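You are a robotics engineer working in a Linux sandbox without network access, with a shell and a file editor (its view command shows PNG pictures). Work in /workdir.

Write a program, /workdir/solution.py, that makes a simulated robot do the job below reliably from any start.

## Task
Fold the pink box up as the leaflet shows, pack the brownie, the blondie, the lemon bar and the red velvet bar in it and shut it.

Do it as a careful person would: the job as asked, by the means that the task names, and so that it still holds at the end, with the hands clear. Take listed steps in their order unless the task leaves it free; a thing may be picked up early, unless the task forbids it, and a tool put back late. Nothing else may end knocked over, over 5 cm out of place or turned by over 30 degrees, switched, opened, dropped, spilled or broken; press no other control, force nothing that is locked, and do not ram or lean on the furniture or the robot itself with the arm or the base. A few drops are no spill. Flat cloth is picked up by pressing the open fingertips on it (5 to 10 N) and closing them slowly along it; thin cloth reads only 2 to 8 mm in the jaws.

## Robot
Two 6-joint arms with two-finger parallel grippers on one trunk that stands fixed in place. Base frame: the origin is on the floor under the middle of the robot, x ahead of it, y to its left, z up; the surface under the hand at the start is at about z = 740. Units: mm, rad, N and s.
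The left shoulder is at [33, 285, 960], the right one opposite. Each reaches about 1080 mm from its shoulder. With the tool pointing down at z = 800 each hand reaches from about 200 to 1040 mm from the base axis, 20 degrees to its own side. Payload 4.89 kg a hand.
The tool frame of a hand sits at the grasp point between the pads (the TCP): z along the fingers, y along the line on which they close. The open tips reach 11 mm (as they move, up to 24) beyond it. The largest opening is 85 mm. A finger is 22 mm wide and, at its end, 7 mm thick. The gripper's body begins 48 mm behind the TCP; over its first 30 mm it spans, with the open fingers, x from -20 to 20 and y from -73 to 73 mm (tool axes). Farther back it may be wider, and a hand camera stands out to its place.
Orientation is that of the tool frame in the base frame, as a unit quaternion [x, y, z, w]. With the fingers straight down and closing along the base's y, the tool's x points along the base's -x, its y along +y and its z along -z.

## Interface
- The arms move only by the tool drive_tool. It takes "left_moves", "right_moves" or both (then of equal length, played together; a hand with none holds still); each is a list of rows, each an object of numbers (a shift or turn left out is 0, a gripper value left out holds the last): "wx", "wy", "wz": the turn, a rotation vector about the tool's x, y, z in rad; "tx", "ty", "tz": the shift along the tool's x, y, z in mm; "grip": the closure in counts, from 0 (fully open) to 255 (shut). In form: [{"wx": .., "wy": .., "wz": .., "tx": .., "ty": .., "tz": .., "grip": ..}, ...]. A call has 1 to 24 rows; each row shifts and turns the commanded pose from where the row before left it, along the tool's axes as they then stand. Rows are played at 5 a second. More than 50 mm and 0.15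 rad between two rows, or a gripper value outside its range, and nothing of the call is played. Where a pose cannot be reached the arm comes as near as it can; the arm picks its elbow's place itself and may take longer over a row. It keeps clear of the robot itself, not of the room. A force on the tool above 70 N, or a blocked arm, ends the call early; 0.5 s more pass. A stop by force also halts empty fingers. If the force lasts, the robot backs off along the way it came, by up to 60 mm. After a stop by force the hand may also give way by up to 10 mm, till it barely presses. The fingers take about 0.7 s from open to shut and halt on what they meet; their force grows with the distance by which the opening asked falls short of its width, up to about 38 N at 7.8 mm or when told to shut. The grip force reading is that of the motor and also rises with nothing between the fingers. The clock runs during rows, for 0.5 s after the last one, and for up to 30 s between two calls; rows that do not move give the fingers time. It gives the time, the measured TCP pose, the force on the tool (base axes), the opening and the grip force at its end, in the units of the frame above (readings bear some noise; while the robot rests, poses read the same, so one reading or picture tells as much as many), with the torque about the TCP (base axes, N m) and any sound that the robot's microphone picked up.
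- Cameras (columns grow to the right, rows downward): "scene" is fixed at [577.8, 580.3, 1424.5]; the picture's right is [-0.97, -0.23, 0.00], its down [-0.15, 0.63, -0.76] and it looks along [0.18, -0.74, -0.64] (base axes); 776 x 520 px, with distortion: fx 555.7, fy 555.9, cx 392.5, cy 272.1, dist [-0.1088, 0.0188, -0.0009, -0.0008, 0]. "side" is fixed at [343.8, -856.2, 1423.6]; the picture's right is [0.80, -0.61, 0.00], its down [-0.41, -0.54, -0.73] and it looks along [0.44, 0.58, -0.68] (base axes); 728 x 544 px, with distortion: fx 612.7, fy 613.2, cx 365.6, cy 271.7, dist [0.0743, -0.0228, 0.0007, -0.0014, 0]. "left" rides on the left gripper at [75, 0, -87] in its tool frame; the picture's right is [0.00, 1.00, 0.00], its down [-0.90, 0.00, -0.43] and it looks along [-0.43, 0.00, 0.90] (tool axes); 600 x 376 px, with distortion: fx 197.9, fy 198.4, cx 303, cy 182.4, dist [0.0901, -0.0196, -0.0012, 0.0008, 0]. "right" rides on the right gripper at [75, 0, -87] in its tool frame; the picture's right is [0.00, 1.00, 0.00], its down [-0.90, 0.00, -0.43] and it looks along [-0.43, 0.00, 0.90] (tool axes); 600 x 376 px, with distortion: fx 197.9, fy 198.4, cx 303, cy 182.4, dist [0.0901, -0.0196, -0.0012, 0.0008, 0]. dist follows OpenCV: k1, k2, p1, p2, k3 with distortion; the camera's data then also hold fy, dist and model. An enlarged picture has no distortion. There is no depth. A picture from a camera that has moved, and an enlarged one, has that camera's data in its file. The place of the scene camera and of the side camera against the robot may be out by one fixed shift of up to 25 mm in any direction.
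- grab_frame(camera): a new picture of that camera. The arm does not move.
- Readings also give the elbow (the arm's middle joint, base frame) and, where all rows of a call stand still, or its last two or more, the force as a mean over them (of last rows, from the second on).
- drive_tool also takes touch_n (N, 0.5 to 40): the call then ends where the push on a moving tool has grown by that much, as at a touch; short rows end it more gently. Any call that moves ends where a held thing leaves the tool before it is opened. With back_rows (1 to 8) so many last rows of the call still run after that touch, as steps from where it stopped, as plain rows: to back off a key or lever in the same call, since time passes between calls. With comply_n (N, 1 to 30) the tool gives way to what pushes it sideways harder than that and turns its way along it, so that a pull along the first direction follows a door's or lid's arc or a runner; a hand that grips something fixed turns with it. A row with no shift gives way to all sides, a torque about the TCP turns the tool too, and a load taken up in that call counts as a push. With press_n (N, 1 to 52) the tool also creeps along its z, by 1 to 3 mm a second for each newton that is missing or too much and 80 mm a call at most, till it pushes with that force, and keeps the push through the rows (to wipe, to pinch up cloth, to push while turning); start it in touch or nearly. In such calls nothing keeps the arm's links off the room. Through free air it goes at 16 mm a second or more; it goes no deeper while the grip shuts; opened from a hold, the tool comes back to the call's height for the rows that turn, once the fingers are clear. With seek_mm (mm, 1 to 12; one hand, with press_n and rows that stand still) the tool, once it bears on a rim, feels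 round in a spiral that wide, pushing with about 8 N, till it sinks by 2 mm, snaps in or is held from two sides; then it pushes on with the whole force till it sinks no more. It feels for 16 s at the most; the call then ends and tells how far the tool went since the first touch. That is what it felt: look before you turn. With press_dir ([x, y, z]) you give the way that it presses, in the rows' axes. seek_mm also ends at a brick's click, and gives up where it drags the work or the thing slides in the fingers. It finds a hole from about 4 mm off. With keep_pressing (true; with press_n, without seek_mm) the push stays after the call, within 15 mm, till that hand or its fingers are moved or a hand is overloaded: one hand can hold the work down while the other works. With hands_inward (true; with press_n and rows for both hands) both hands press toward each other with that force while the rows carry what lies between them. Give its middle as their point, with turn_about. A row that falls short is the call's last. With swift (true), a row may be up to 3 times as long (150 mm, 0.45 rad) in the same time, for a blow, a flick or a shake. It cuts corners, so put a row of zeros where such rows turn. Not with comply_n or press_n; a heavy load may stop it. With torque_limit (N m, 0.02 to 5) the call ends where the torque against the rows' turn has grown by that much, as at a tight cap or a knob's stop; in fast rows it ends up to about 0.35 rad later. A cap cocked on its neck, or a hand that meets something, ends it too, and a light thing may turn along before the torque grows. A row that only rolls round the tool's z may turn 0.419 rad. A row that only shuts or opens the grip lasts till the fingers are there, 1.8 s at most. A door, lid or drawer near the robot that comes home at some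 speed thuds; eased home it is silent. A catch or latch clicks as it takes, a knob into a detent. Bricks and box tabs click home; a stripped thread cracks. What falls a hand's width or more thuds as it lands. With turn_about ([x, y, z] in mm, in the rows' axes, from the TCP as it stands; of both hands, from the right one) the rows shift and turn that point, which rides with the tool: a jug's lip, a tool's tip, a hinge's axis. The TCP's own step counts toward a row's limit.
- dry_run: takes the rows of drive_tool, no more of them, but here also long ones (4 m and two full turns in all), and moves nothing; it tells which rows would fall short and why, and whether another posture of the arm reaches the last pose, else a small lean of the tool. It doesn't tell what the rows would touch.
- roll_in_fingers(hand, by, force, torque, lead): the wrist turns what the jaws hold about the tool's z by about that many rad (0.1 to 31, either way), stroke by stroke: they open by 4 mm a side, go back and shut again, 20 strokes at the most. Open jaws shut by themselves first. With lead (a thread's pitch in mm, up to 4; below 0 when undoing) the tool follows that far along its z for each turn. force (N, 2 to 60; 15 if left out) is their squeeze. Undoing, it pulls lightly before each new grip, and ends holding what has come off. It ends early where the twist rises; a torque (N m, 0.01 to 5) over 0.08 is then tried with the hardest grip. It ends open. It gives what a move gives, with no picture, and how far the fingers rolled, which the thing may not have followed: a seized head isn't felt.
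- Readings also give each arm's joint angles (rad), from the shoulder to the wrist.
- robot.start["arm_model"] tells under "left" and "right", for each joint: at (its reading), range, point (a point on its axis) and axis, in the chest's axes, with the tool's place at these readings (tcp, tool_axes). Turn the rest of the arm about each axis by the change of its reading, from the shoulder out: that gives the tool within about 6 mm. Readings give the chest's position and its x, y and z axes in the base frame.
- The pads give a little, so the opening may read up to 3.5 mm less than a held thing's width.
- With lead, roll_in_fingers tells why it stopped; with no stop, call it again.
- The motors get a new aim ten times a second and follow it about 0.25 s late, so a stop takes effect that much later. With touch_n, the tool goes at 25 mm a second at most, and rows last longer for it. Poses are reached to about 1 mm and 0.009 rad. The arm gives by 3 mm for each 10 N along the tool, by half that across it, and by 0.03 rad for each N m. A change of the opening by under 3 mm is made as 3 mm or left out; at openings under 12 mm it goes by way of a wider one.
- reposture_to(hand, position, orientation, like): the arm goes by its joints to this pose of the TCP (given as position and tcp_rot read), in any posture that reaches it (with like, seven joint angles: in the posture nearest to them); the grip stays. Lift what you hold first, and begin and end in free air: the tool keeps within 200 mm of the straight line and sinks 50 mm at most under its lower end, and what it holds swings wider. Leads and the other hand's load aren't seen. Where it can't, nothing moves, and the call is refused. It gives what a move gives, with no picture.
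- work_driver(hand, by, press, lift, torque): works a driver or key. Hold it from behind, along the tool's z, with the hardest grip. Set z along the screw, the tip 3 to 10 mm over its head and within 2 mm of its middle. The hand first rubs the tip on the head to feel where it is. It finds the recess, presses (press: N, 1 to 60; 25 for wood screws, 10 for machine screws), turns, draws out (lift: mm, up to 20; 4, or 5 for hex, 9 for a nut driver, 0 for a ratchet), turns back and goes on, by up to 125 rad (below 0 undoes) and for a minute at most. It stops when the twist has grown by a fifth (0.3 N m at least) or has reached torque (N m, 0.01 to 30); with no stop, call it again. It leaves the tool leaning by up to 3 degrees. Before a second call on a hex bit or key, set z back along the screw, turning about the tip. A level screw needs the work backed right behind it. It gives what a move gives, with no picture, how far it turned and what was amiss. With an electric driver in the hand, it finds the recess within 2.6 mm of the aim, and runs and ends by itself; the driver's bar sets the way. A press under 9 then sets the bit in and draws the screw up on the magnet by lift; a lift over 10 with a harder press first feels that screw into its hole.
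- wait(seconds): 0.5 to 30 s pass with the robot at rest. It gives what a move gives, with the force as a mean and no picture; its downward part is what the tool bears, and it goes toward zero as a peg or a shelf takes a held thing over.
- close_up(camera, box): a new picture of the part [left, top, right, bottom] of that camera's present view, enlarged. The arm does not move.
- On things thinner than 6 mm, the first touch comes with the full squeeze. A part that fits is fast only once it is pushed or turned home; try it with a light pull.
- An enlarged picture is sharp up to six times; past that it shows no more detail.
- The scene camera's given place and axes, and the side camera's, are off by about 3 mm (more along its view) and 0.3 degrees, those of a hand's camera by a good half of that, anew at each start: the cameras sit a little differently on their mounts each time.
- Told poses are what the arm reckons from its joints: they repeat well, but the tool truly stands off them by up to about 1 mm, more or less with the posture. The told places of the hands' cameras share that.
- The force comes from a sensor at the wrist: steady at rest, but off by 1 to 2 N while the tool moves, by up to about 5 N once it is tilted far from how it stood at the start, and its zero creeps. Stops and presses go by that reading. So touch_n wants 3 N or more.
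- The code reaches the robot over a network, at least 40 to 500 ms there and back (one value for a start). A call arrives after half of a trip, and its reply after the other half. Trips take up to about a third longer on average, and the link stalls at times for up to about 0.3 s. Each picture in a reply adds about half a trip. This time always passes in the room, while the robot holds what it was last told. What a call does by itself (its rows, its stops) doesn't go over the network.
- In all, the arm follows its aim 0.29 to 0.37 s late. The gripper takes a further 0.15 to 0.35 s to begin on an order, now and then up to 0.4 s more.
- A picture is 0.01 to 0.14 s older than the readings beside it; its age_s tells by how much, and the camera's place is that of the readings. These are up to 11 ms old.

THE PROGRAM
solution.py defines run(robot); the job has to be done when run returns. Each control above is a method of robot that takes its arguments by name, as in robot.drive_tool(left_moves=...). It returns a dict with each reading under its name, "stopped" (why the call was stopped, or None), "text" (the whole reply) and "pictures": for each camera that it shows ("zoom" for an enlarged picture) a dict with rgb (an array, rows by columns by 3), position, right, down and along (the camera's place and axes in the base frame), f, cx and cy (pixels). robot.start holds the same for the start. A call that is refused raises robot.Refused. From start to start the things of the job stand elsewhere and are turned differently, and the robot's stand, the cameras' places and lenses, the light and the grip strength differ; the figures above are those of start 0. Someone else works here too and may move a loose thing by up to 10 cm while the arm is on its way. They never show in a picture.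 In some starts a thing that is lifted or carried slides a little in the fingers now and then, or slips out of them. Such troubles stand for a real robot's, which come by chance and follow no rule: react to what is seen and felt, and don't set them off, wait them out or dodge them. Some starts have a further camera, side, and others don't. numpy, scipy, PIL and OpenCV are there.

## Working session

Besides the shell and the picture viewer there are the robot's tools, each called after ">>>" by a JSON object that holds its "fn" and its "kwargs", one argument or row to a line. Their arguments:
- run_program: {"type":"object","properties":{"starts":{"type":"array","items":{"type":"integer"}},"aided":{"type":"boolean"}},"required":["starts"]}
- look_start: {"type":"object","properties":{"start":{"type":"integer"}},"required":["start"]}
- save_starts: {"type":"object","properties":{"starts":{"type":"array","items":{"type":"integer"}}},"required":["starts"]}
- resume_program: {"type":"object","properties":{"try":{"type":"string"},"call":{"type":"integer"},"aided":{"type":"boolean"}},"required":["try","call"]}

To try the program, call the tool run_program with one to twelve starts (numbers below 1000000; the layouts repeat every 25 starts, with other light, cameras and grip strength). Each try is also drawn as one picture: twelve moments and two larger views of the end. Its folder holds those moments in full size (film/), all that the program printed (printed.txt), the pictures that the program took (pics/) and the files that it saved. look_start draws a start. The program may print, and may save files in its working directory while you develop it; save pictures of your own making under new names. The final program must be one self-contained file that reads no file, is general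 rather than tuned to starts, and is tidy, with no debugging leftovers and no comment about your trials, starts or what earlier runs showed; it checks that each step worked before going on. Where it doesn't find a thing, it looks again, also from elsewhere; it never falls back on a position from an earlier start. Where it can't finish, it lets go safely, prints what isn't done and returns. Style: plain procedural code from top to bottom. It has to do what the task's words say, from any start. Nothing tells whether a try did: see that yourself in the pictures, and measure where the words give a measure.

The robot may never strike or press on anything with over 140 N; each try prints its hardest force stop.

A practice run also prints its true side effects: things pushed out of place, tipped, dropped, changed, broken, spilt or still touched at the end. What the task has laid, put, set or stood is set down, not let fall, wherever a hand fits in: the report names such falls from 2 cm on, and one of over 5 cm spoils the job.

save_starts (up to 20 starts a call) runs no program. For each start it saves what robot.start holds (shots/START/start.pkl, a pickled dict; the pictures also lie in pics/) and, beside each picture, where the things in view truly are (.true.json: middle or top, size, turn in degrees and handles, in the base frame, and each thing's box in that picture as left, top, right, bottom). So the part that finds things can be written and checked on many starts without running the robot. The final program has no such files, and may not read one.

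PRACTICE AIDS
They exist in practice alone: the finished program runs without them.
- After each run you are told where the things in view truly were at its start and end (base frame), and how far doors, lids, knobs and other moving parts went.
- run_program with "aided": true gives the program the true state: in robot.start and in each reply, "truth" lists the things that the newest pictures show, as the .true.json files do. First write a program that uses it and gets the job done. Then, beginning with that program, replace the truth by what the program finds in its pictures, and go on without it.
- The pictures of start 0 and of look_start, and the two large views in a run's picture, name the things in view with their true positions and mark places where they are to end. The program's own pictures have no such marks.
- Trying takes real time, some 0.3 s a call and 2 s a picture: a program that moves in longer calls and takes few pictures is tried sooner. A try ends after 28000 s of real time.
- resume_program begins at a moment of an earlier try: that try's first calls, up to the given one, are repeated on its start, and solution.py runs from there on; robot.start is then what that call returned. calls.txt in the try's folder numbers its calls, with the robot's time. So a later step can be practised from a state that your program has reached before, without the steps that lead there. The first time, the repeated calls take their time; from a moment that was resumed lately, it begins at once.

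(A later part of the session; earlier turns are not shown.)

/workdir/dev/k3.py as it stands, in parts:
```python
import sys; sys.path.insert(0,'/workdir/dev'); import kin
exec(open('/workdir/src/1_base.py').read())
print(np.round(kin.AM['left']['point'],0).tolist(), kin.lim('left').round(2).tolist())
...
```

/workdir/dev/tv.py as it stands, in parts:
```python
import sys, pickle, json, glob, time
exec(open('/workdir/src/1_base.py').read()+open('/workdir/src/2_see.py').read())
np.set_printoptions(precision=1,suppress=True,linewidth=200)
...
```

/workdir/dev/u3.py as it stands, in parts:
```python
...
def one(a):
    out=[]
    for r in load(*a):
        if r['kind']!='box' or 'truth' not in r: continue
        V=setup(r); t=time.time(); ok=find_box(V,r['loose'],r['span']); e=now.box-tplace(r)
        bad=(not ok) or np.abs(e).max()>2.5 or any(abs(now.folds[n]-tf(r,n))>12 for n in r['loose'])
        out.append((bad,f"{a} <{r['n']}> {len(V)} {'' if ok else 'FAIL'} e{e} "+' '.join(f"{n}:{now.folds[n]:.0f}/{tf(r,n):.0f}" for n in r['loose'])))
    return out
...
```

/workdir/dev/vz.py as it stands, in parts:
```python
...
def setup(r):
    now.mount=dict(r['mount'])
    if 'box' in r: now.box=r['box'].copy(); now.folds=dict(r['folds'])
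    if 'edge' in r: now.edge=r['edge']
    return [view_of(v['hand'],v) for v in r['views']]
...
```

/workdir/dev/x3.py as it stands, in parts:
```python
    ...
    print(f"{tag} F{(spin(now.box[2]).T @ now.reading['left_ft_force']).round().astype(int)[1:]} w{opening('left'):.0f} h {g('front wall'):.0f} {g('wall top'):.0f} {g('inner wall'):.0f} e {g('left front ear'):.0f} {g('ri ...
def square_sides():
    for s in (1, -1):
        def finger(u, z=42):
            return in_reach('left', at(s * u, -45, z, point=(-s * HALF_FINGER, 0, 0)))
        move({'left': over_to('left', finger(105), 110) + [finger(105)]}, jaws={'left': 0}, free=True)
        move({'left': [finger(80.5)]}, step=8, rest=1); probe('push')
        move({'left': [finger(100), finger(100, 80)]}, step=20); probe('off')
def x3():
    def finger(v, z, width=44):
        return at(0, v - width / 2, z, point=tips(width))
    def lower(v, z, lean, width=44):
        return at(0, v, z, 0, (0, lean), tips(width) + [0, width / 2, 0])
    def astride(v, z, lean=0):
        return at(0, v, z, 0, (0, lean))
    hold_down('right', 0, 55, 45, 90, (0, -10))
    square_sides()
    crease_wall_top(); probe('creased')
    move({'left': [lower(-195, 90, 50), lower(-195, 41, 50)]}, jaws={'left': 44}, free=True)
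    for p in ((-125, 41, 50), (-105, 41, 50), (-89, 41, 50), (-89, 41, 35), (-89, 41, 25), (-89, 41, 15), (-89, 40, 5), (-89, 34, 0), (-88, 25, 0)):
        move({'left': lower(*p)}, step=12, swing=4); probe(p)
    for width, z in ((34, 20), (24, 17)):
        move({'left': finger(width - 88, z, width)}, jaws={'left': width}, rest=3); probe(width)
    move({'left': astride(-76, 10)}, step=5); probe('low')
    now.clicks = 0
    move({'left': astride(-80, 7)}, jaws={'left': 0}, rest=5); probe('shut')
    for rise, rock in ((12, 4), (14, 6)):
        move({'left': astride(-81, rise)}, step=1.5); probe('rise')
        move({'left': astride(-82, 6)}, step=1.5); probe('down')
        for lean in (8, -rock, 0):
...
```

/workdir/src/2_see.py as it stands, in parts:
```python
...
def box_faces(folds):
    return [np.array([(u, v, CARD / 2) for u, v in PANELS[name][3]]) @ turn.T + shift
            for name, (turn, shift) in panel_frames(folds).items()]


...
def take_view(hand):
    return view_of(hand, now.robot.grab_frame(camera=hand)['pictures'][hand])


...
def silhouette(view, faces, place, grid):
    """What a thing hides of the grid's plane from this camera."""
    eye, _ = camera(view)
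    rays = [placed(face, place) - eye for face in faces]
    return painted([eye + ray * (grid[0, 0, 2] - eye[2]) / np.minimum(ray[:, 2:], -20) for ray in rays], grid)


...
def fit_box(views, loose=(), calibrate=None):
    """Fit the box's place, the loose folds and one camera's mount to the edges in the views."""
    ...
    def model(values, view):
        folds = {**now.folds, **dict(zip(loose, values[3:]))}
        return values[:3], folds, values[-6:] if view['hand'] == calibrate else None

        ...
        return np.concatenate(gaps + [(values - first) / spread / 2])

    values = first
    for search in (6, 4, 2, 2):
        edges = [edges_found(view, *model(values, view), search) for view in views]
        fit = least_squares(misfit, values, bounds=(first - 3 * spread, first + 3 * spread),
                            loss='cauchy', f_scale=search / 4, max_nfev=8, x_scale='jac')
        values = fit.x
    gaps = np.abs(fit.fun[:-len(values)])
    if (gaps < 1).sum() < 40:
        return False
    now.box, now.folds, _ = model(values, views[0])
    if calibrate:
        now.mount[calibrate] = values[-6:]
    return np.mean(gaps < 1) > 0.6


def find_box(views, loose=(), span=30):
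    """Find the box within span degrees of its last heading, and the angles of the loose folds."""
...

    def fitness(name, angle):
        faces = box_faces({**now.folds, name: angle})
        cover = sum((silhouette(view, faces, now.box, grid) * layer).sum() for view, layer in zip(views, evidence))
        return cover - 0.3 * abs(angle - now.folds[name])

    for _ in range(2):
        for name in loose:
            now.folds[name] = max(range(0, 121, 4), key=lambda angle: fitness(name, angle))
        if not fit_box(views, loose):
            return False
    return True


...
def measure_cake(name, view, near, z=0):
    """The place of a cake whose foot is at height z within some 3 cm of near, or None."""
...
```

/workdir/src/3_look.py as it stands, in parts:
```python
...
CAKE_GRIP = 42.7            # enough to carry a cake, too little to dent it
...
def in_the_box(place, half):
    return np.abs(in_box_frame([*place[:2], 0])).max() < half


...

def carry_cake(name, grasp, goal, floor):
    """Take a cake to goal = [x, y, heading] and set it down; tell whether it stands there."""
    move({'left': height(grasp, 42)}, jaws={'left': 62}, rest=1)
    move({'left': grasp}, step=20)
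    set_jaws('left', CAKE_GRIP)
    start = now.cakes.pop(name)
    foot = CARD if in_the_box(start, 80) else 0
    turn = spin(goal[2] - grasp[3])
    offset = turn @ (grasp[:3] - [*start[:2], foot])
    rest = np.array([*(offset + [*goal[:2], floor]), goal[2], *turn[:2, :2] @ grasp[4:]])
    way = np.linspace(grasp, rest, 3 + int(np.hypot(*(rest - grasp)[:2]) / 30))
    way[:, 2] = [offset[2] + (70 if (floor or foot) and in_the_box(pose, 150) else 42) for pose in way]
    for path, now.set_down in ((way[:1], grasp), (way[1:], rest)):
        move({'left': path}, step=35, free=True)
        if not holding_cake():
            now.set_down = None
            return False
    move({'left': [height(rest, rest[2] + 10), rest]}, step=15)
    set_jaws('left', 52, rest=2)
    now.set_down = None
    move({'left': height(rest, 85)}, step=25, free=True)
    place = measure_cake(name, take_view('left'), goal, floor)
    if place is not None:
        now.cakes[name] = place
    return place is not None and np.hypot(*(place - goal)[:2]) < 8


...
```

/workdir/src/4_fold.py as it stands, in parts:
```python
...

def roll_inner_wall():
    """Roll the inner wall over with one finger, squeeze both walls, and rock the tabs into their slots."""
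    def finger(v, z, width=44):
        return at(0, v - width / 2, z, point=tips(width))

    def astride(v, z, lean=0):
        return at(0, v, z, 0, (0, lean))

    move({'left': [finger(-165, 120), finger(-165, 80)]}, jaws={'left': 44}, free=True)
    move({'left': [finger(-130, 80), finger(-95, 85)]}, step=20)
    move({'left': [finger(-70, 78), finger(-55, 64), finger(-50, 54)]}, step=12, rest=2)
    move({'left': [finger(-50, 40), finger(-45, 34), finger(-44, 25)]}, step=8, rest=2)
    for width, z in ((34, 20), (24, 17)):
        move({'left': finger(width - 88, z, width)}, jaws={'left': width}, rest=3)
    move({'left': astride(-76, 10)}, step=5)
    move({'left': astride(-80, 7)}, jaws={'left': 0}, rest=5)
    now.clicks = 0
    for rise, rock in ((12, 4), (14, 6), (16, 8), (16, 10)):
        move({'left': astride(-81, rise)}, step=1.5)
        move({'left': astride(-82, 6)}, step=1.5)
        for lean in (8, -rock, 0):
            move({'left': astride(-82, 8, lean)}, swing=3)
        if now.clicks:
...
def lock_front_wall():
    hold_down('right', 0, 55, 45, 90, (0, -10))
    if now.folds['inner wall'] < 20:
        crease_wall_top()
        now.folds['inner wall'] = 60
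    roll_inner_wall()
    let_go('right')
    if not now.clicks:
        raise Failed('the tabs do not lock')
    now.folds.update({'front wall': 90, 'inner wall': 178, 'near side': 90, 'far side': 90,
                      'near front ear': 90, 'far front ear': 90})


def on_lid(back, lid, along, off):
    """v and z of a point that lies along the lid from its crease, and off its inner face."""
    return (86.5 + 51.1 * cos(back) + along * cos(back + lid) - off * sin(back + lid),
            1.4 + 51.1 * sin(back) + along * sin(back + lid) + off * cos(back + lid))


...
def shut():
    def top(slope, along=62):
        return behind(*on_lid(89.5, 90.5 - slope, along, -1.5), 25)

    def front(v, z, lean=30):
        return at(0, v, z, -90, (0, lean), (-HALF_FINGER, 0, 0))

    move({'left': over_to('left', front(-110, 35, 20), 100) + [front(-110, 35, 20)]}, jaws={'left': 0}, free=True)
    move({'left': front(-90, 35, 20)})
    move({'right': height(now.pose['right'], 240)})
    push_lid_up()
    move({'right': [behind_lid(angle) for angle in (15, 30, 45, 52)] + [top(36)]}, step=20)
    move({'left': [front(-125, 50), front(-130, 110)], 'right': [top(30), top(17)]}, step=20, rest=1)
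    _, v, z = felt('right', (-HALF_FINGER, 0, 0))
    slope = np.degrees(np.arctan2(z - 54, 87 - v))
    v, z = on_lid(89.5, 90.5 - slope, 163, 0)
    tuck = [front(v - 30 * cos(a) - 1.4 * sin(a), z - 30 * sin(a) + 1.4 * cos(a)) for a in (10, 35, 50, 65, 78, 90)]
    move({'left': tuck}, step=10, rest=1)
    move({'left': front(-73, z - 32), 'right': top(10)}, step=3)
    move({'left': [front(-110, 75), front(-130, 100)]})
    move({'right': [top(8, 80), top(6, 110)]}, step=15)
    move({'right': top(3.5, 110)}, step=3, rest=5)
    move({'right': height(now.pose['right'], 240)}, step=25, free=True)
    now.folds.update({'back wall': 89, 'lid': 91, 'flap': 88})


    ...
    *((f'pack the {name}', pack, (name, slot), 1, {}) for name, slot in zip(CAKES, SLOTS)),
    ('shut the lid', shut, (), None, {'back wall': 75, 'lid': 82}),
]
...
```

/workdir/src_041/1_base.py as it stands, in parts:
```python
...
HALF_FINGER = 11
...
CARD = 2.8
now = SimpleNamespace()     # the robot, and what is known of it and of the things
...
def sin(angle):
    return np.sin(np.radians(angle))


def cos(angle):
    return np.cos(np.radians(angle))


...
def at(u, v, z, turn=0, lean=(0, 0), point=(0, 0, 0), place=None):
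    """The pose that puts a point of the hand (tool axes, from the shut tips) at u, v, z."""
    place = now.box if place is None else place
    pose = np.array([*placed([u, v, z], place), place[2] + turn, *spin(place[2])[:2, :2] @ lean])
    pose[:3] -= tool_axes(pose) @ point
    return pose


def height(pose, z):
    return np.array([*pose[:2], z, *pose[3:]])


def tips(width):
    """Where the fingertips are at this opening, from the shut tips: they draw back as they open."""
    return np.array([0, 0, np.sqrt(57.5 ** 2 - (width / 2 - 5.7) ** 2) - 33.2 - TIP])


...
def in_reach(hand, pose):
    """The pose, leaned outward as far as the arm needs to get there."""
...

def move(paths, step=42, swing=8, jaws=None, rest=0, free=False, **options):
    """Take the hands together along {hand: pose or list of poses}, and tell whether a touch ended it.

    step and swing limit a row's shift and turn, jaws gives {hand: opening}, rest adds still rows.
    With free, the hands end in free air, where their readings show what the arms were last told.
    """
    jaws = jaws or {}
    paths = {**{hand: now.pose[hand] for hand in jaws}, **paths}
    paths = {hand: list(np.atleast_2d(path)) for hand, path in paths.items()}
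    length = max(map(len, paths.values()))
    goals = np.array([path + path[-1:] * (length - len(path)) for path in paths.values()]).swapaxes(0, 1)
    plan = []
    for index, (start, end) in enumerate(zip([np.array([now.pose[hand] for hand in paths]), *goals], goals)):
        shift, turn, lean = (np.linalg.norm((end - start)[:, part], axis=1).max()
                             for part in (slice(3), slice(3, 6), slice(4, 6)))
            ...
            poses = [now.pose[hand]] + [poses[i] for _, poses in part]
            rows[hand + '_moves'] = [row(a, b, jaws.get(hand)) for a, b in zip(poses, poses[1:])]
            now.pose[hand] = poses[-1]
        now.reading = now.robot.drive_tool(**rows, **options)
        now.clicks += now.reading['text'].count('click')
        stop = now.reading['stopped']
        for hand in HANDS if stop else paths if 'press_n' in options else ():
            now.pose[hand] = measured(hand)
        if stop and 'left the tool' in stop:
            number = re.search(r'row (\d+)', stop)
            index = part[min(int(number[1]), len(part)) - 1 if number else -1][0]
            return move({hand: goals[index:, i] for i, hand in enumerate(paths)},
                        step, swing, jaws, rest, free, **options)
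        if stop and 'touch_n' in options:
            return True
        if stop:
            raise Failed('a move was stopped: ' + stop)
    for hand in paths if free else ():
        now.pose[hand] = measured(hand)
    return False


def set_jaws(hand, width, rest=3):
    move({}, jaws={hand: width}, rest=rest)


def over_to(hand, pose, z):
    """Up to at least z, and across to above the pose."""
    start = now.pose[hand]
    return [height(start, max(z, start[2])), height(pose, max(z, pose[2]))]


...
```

View /workdir/pics/m.png

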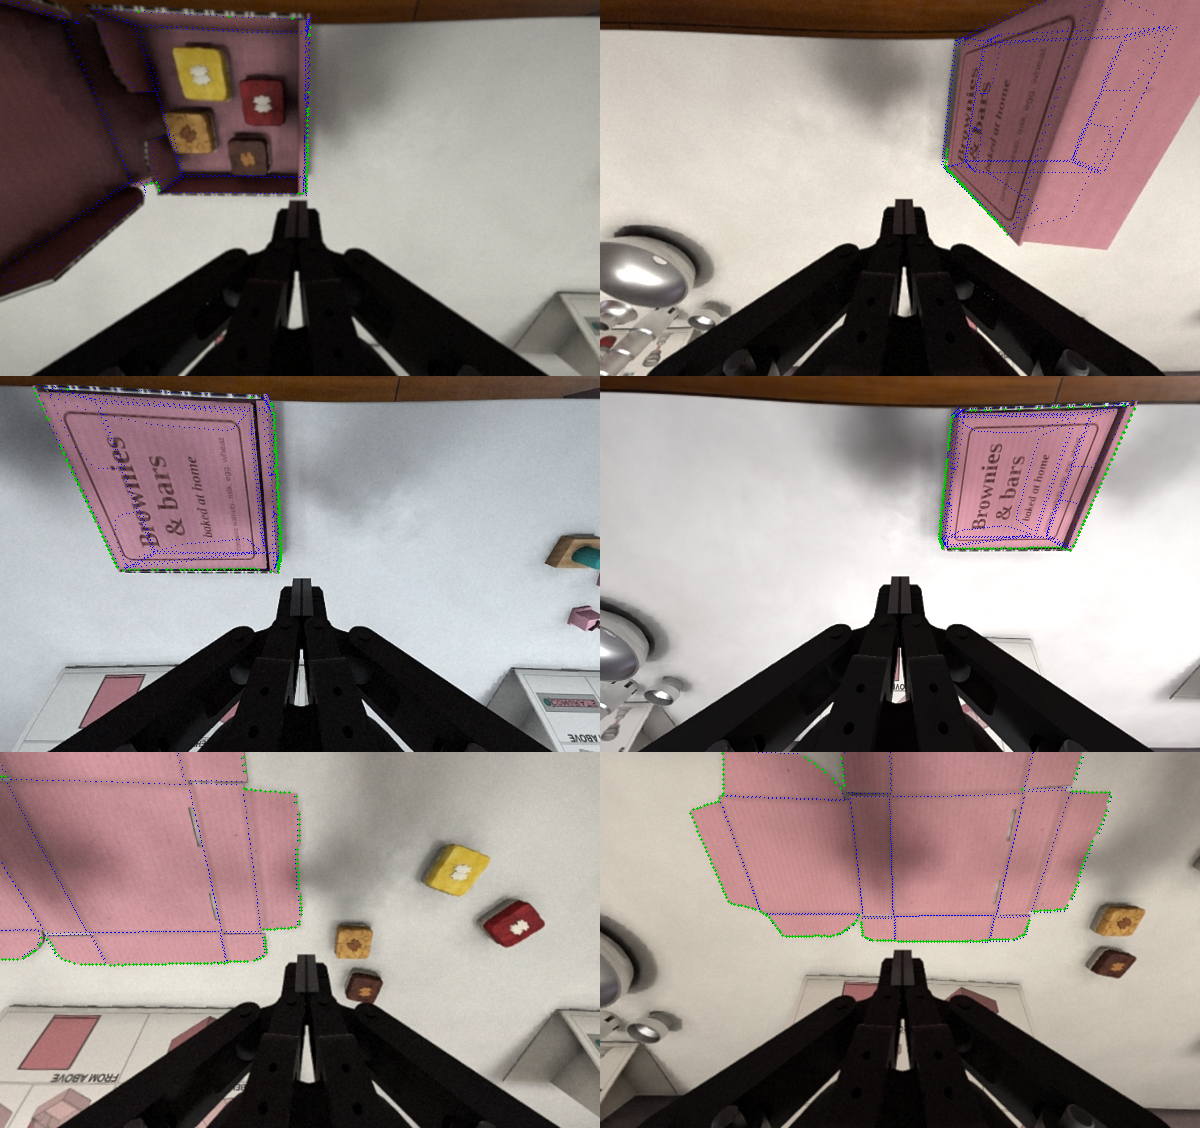

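```bash
cd /workdir; python3 - <<'E'
p='src/2_see.py'; s=open(p).read()
s=s.replace("""    gaps = np.abs(fit.fun[:-len(values)])
    if (gaps < 1).sum() < 40:
        return False
    now.box, now.folds, _ = model(values, views[0])
    if calibrate:
        now.mount[calibrate] = values[-6:]
    return np.mean(gaps < 1) > 0.6
""","""    close = np.abs(fit.fun[:-len(values)]) < 1
    if close.sum() < 40 or (calibrate and close.mean() < 0.6):
        return False
    now.box, now.folds, _ = model(values, views[0])
    if calibrate:
        now.mount[calibrate] = values[-6:]
    return True
""")
s=s.replace("""    def fitness(name, angle):
        faces = box_faces({**now.folds, name: angle})
        cover = sum((silhouette(view, faces, now.box, grid) * layer).sum() for view, layer in zip(views, evidence))
        return cover - 0.3 * abs(angle - now.folds[name])

    for _ in range(2):
        for name in loose:
            now.folds[name] = max(range(0, 121, 4), key=lambda angle: fitness(name, angle))
        if not fit_box(views, loose):
            return False
    return True
""","""    def cover(folds, layers):
        return sum((silhouette(view, box_faces(folds), now.box, grid) * layer).sum() for view, layer in zip(views, layers))

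    for _ in range(2):
        for name in loose:
            now.folds[name] = max(range(0, 97, 4), key=lambda angle: cover({**now.folds, name: angle}, evidence)
                                  - 0.3 * abs(angle - now.folds[name]))
        if not fit_box(views, loose):
            return False
    now.agree = cover(now.folds, evidence) / cover(now.folds, np.abs(evidence))
    return now.agree > 0.8
""")
open(p,'w').write(s)

p='src/1_base.py'; s=open(p).read()
s=s.replace("def move(paths, step=42, swing=8, jaws=None, rest=0, free=False, **options):","def move(paths, step=42, swing=8, jaws=None, rest=0, free=False, resumes=4, **options):")
s=s.replace("""    With free, the hands end in free air, where their readings show what the arms were last told.
""","""    With free, the hands end in free air, where their readings show what the arms were last told.
    Card that comes off a finger stops a call too; the move then goes on, a few times at most.
""")
s=s.replace("if stop and 'left the tool' in stop:","if stop and 'left the tool' in stop and resumes:")
s=s.replace("step, swing, jaws, rest, free, **options)\n        if stop and 'touch_n'","step, swing, jaws, rest, free, resumes - 1, **options)\n        if stop and 'touch_n'")
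open(p,'w').write(s)

p='src/3_look.py'; s=open(p).read()
s=s.replace("""    move({'left': height(grasp, 42)}, jaws={'left': 62}, rest=1)
    move({'left': grasp}, step=20)
    set_jaws('left', CAKE_GRIP)
    start = now.cakes.pop(name)
    foot = CARD if in_the_box(start, 80) else 0
""","""    start = now.cakes[name]
    foot = CARD if in_the_box(start, 80) else 0
    move({'left': height(grasp, 42)}, jaws={'left': 62}, rest=1)
    if not stands_at(name, start, foot, 5):
        return False
    move({'left': grasp}, step=20)
    set_jaws('left', CAKE_GRIP)
    del now.cakes[name]
""")
s=s.replace("""    place = measure_cake(name, take_view('left'), goal, floor)
    if place is not None:
        now.cakes[name] = place
    return place is not None and np.hypot(*(place - goal)[:2]) < 8
""","""    return stands_at(name, goal, floor, 8)
""")
s=s.replace('''def carry_cake(''','''def stands_at(name, place, foot, within):
    seen = measure_cake(name, take_view('left'), place, foot)
    now.cakes[name] = place if seen is None else seen
    return seen is not None and np.hypot(*(seen - place)[:2]) < within


def carry_cake(''')
open(p,'w').write(s)

p='src/4_fold.py'; s=open(p).read()
i=s.index("def roll_inner_wall():"); j=s.index("    move({'left': astride(-76, 10)}, step=5)")
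s=s[:i]+'''def square_sides():
    """Folding the ears leaves the sides leaning out, which lifts the ears into the inner wall's way."""
    for s in (1, -1):
        def finger(u, z=42):
            return in_reach('left', at(s * u, -45, z, point=(-s * HALF_FINGER, 0, 0)))

        move({'left': over_to('left', finger(105), 110) + [finger(105)]}, jaws={'left': 0}, free=True)
        move({'left': [finger(80.5), finger(100), finger(100, 110)]}, step=10)


def roll_inner_wall():
    """The lower finger stands the wall up, and the upper one rolls the inner wall over it.

    Then both walls are squeezed together, and their tabs rocked into the slots.
    """
    def lower(v, z, lean=0, width=44):
        return at(0, v, z, 0, (0, lean), tips(width) + [0, width / 2, 0])

    def astride(v, z, lean=0):
        return at(0, v, z, 0, (0, lean))

    move({'left': over_to('left', lower(-195, 41, 50), 130) + [lower(-195, 41, 50)]}, jaws={'left': 44}, free=True)
    move({'left': lower(-88.5, 41, 50)}, step=15, rest=1)
    move({'left': [lower(-88.5, 41, lean) for lean in range(45, 0, -5)]}, swing=5)
    move({'left': [lower(-88.5, 34), lower(-88, 25)]}, step=4, rest=2)
    for width, z in ((34, 20), (24, 17)):
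        move({'left': lower(-88, z, 0, width)}, jaws={'left': width}, rest=3)
'''+s[j:]
s=s.replace("""        now.folds['inner wall'] = 60
    roll_inner_wall()""","""        now.folds['inner wall'] = 52
    square_sides()
    roll_inner_wall()""")
i=s.index("    move({'left': [front(-125, 50), front(-130, 110)]"); j=s.index("    move({'left': [front(-110, 75), front(-130, 100)]})")
s=s[:i]+'''    move({'left': [front(-125, 50), front(-130, 120)], 'right': [top(30), top(22)]}, step=20, rest=1)
    move({'left': [on_flap(22, angle) for angle in (10, 35, 50, 65, 78, 92)]}, step=10, rest=1)
    move({'left': on_flap(17, 92), 'right': top(17)}, step=4)
    move({'left': front(-73, 69), 'right': top(10)}, step=3)
'''+s[j:]
s=s.replace('''        return at(0, v, z, -90, (0, lean), (-HALF_FINGER, 0, 0))

''','''        return at(0, v, z, -90, (0, lean), (-HALF_FINGER, 0, 0))

    def on_flap(slope, hang):
        v, z = on_lid(89.5, 90.5 - slope, 163, 0)
        return front(v - 30 * cos(hang) - 1.4 * sin(hang), z - 30 * sin(hang) + 1.4 * cos(hang))

''')
s=s.replace("{'back wall': 75, 'lid': 82}","{'lid': 82, 'back wall': 75}")
open(p,'w').write(s)
p='dev/u3.py'; s=open(p).read()
s=s.replace("V=setup(r); t=time.time(); ok=find_box(V,r['loose'],r['span'])","V=setup(r); now.agree=0; r['loose']=sorted(r['loose'],key=lambda n:n!='lid'); ok=find_box(V,r['loose'],r['span'])")
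s=s.replace("bad=(not ok) or np.abs(e).max()>2.5","bad=(not ok) or now.agree<0.9 or np.abs(e).max()>2.5").replace("""{len(V)} {'' if ok else 'FAIL'}""","""{len(V)} a{now.agree:.2f} {'' if ok else 'FAIL'}""").replace("Pool(4)","Pool(2)")
open(p,'w').write(s)
E
time python3 dev/u3.py 43,42,38
```

```text
(43, 0) <172> 2 a0.87  e[-1.8  0.2  0.9] front wall:60/51
(43, 0) <188> 2 a0.87  e[-1.2  0.3  0.8] front wall:58/42
(43, 0) <205> 2 a0.87  e[-2.   1.1 -0. ] front wall:59/42
(43, 0) <222> 2 a0.87  e[-2.   0.5 -0.1] front wall:59/40
(43, 14) <9> 2 a0.97  e[-3.7 -2.1 -0.1] 
(43, 14) <12> 2 a0.96  e[-1.1 -3.4  0.3] 
(43, 14) <15> 2 a0.97  e[-3.8 -2.1 -0.1] 
(43, 14) <19> 2 a0.97  e[-4.9 -1.2  0.2] 
(43, 14) <22> 2 a0.95  e[-0.9 -3.2  0.3] 
(43, 14) <25> 2 a0.97  e[-3.6 -1.9 -0.1] 
(43, 1) <344> 2 a0.95  e[-1.9  0.3 -0.4] lid:111/94 back wall:87/88
(43, 1) <347> 2 a0.89  e[ 5.1  0.4 -0.4] lid:111/94 back wall:84/88
(43, 13) <6> 4 a0.96  e[-2.  -4.1 -0.3] 
(43, 13) <30> 1 a0.99  e[-1.5 -3.9 -0.3] 
(43, 13) <364> 2 a0.87  e[ 0.1  1.1 -0.3] lid:1/49 back wall:84/90
(43, 13) <384> 2 a0.83  e[ 4.4 -0.5 -0. ] lid:53/50 back wall:49/90
(43, 13) <401> 2 a0.89  e[-1.1  1.2  0.2] lid:10/50 back wall:79/91
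(43, 13) <418> 2 a0.77 FAIL e[10.7  2.   0.1] lid:23/51 back wall:71/90
(43, 3) <188> 2 a0.89  e[-4.7 -1.3  1.6] front wall:59/51
(43, 3) <554> 2 a0.88  e[-5.3 -0.8  1.6] front wall:58/42
(43, 3) <718> 2 a0.87  e[-5.2 -0.9  1.6] front wall:58/42
(43, 3) <763> 2 a0.89  e[-4.1 -0.9  0.9] front wall:58/42
(38, 5) <210> 2 a0.97  e[1.2 1.1 0.7] back wall:5/21
(38, 5) <224> 2 a0.97  e[0.4 1.8 0.3] back wall:3/24
24 bad of 91
real	1m12.882s
user	1m27.839s
sys	0m1.221s
```

```bash
cd /workdir && ls && wc -l src/*.py
```

```text
b.py
b.sh
dev
fake.py
geo.py
lay.py
lay2.py
m2.py
mont.py
ortho.py
pics
runs
shots
show.py
solution.py
src
src_033
src_035
src_041
start0
t1.py
  214 src/1_base.py
  295 src/2_see.py
  200 src/3_look.py
  422 src/4_fold.py
 1131 total
```

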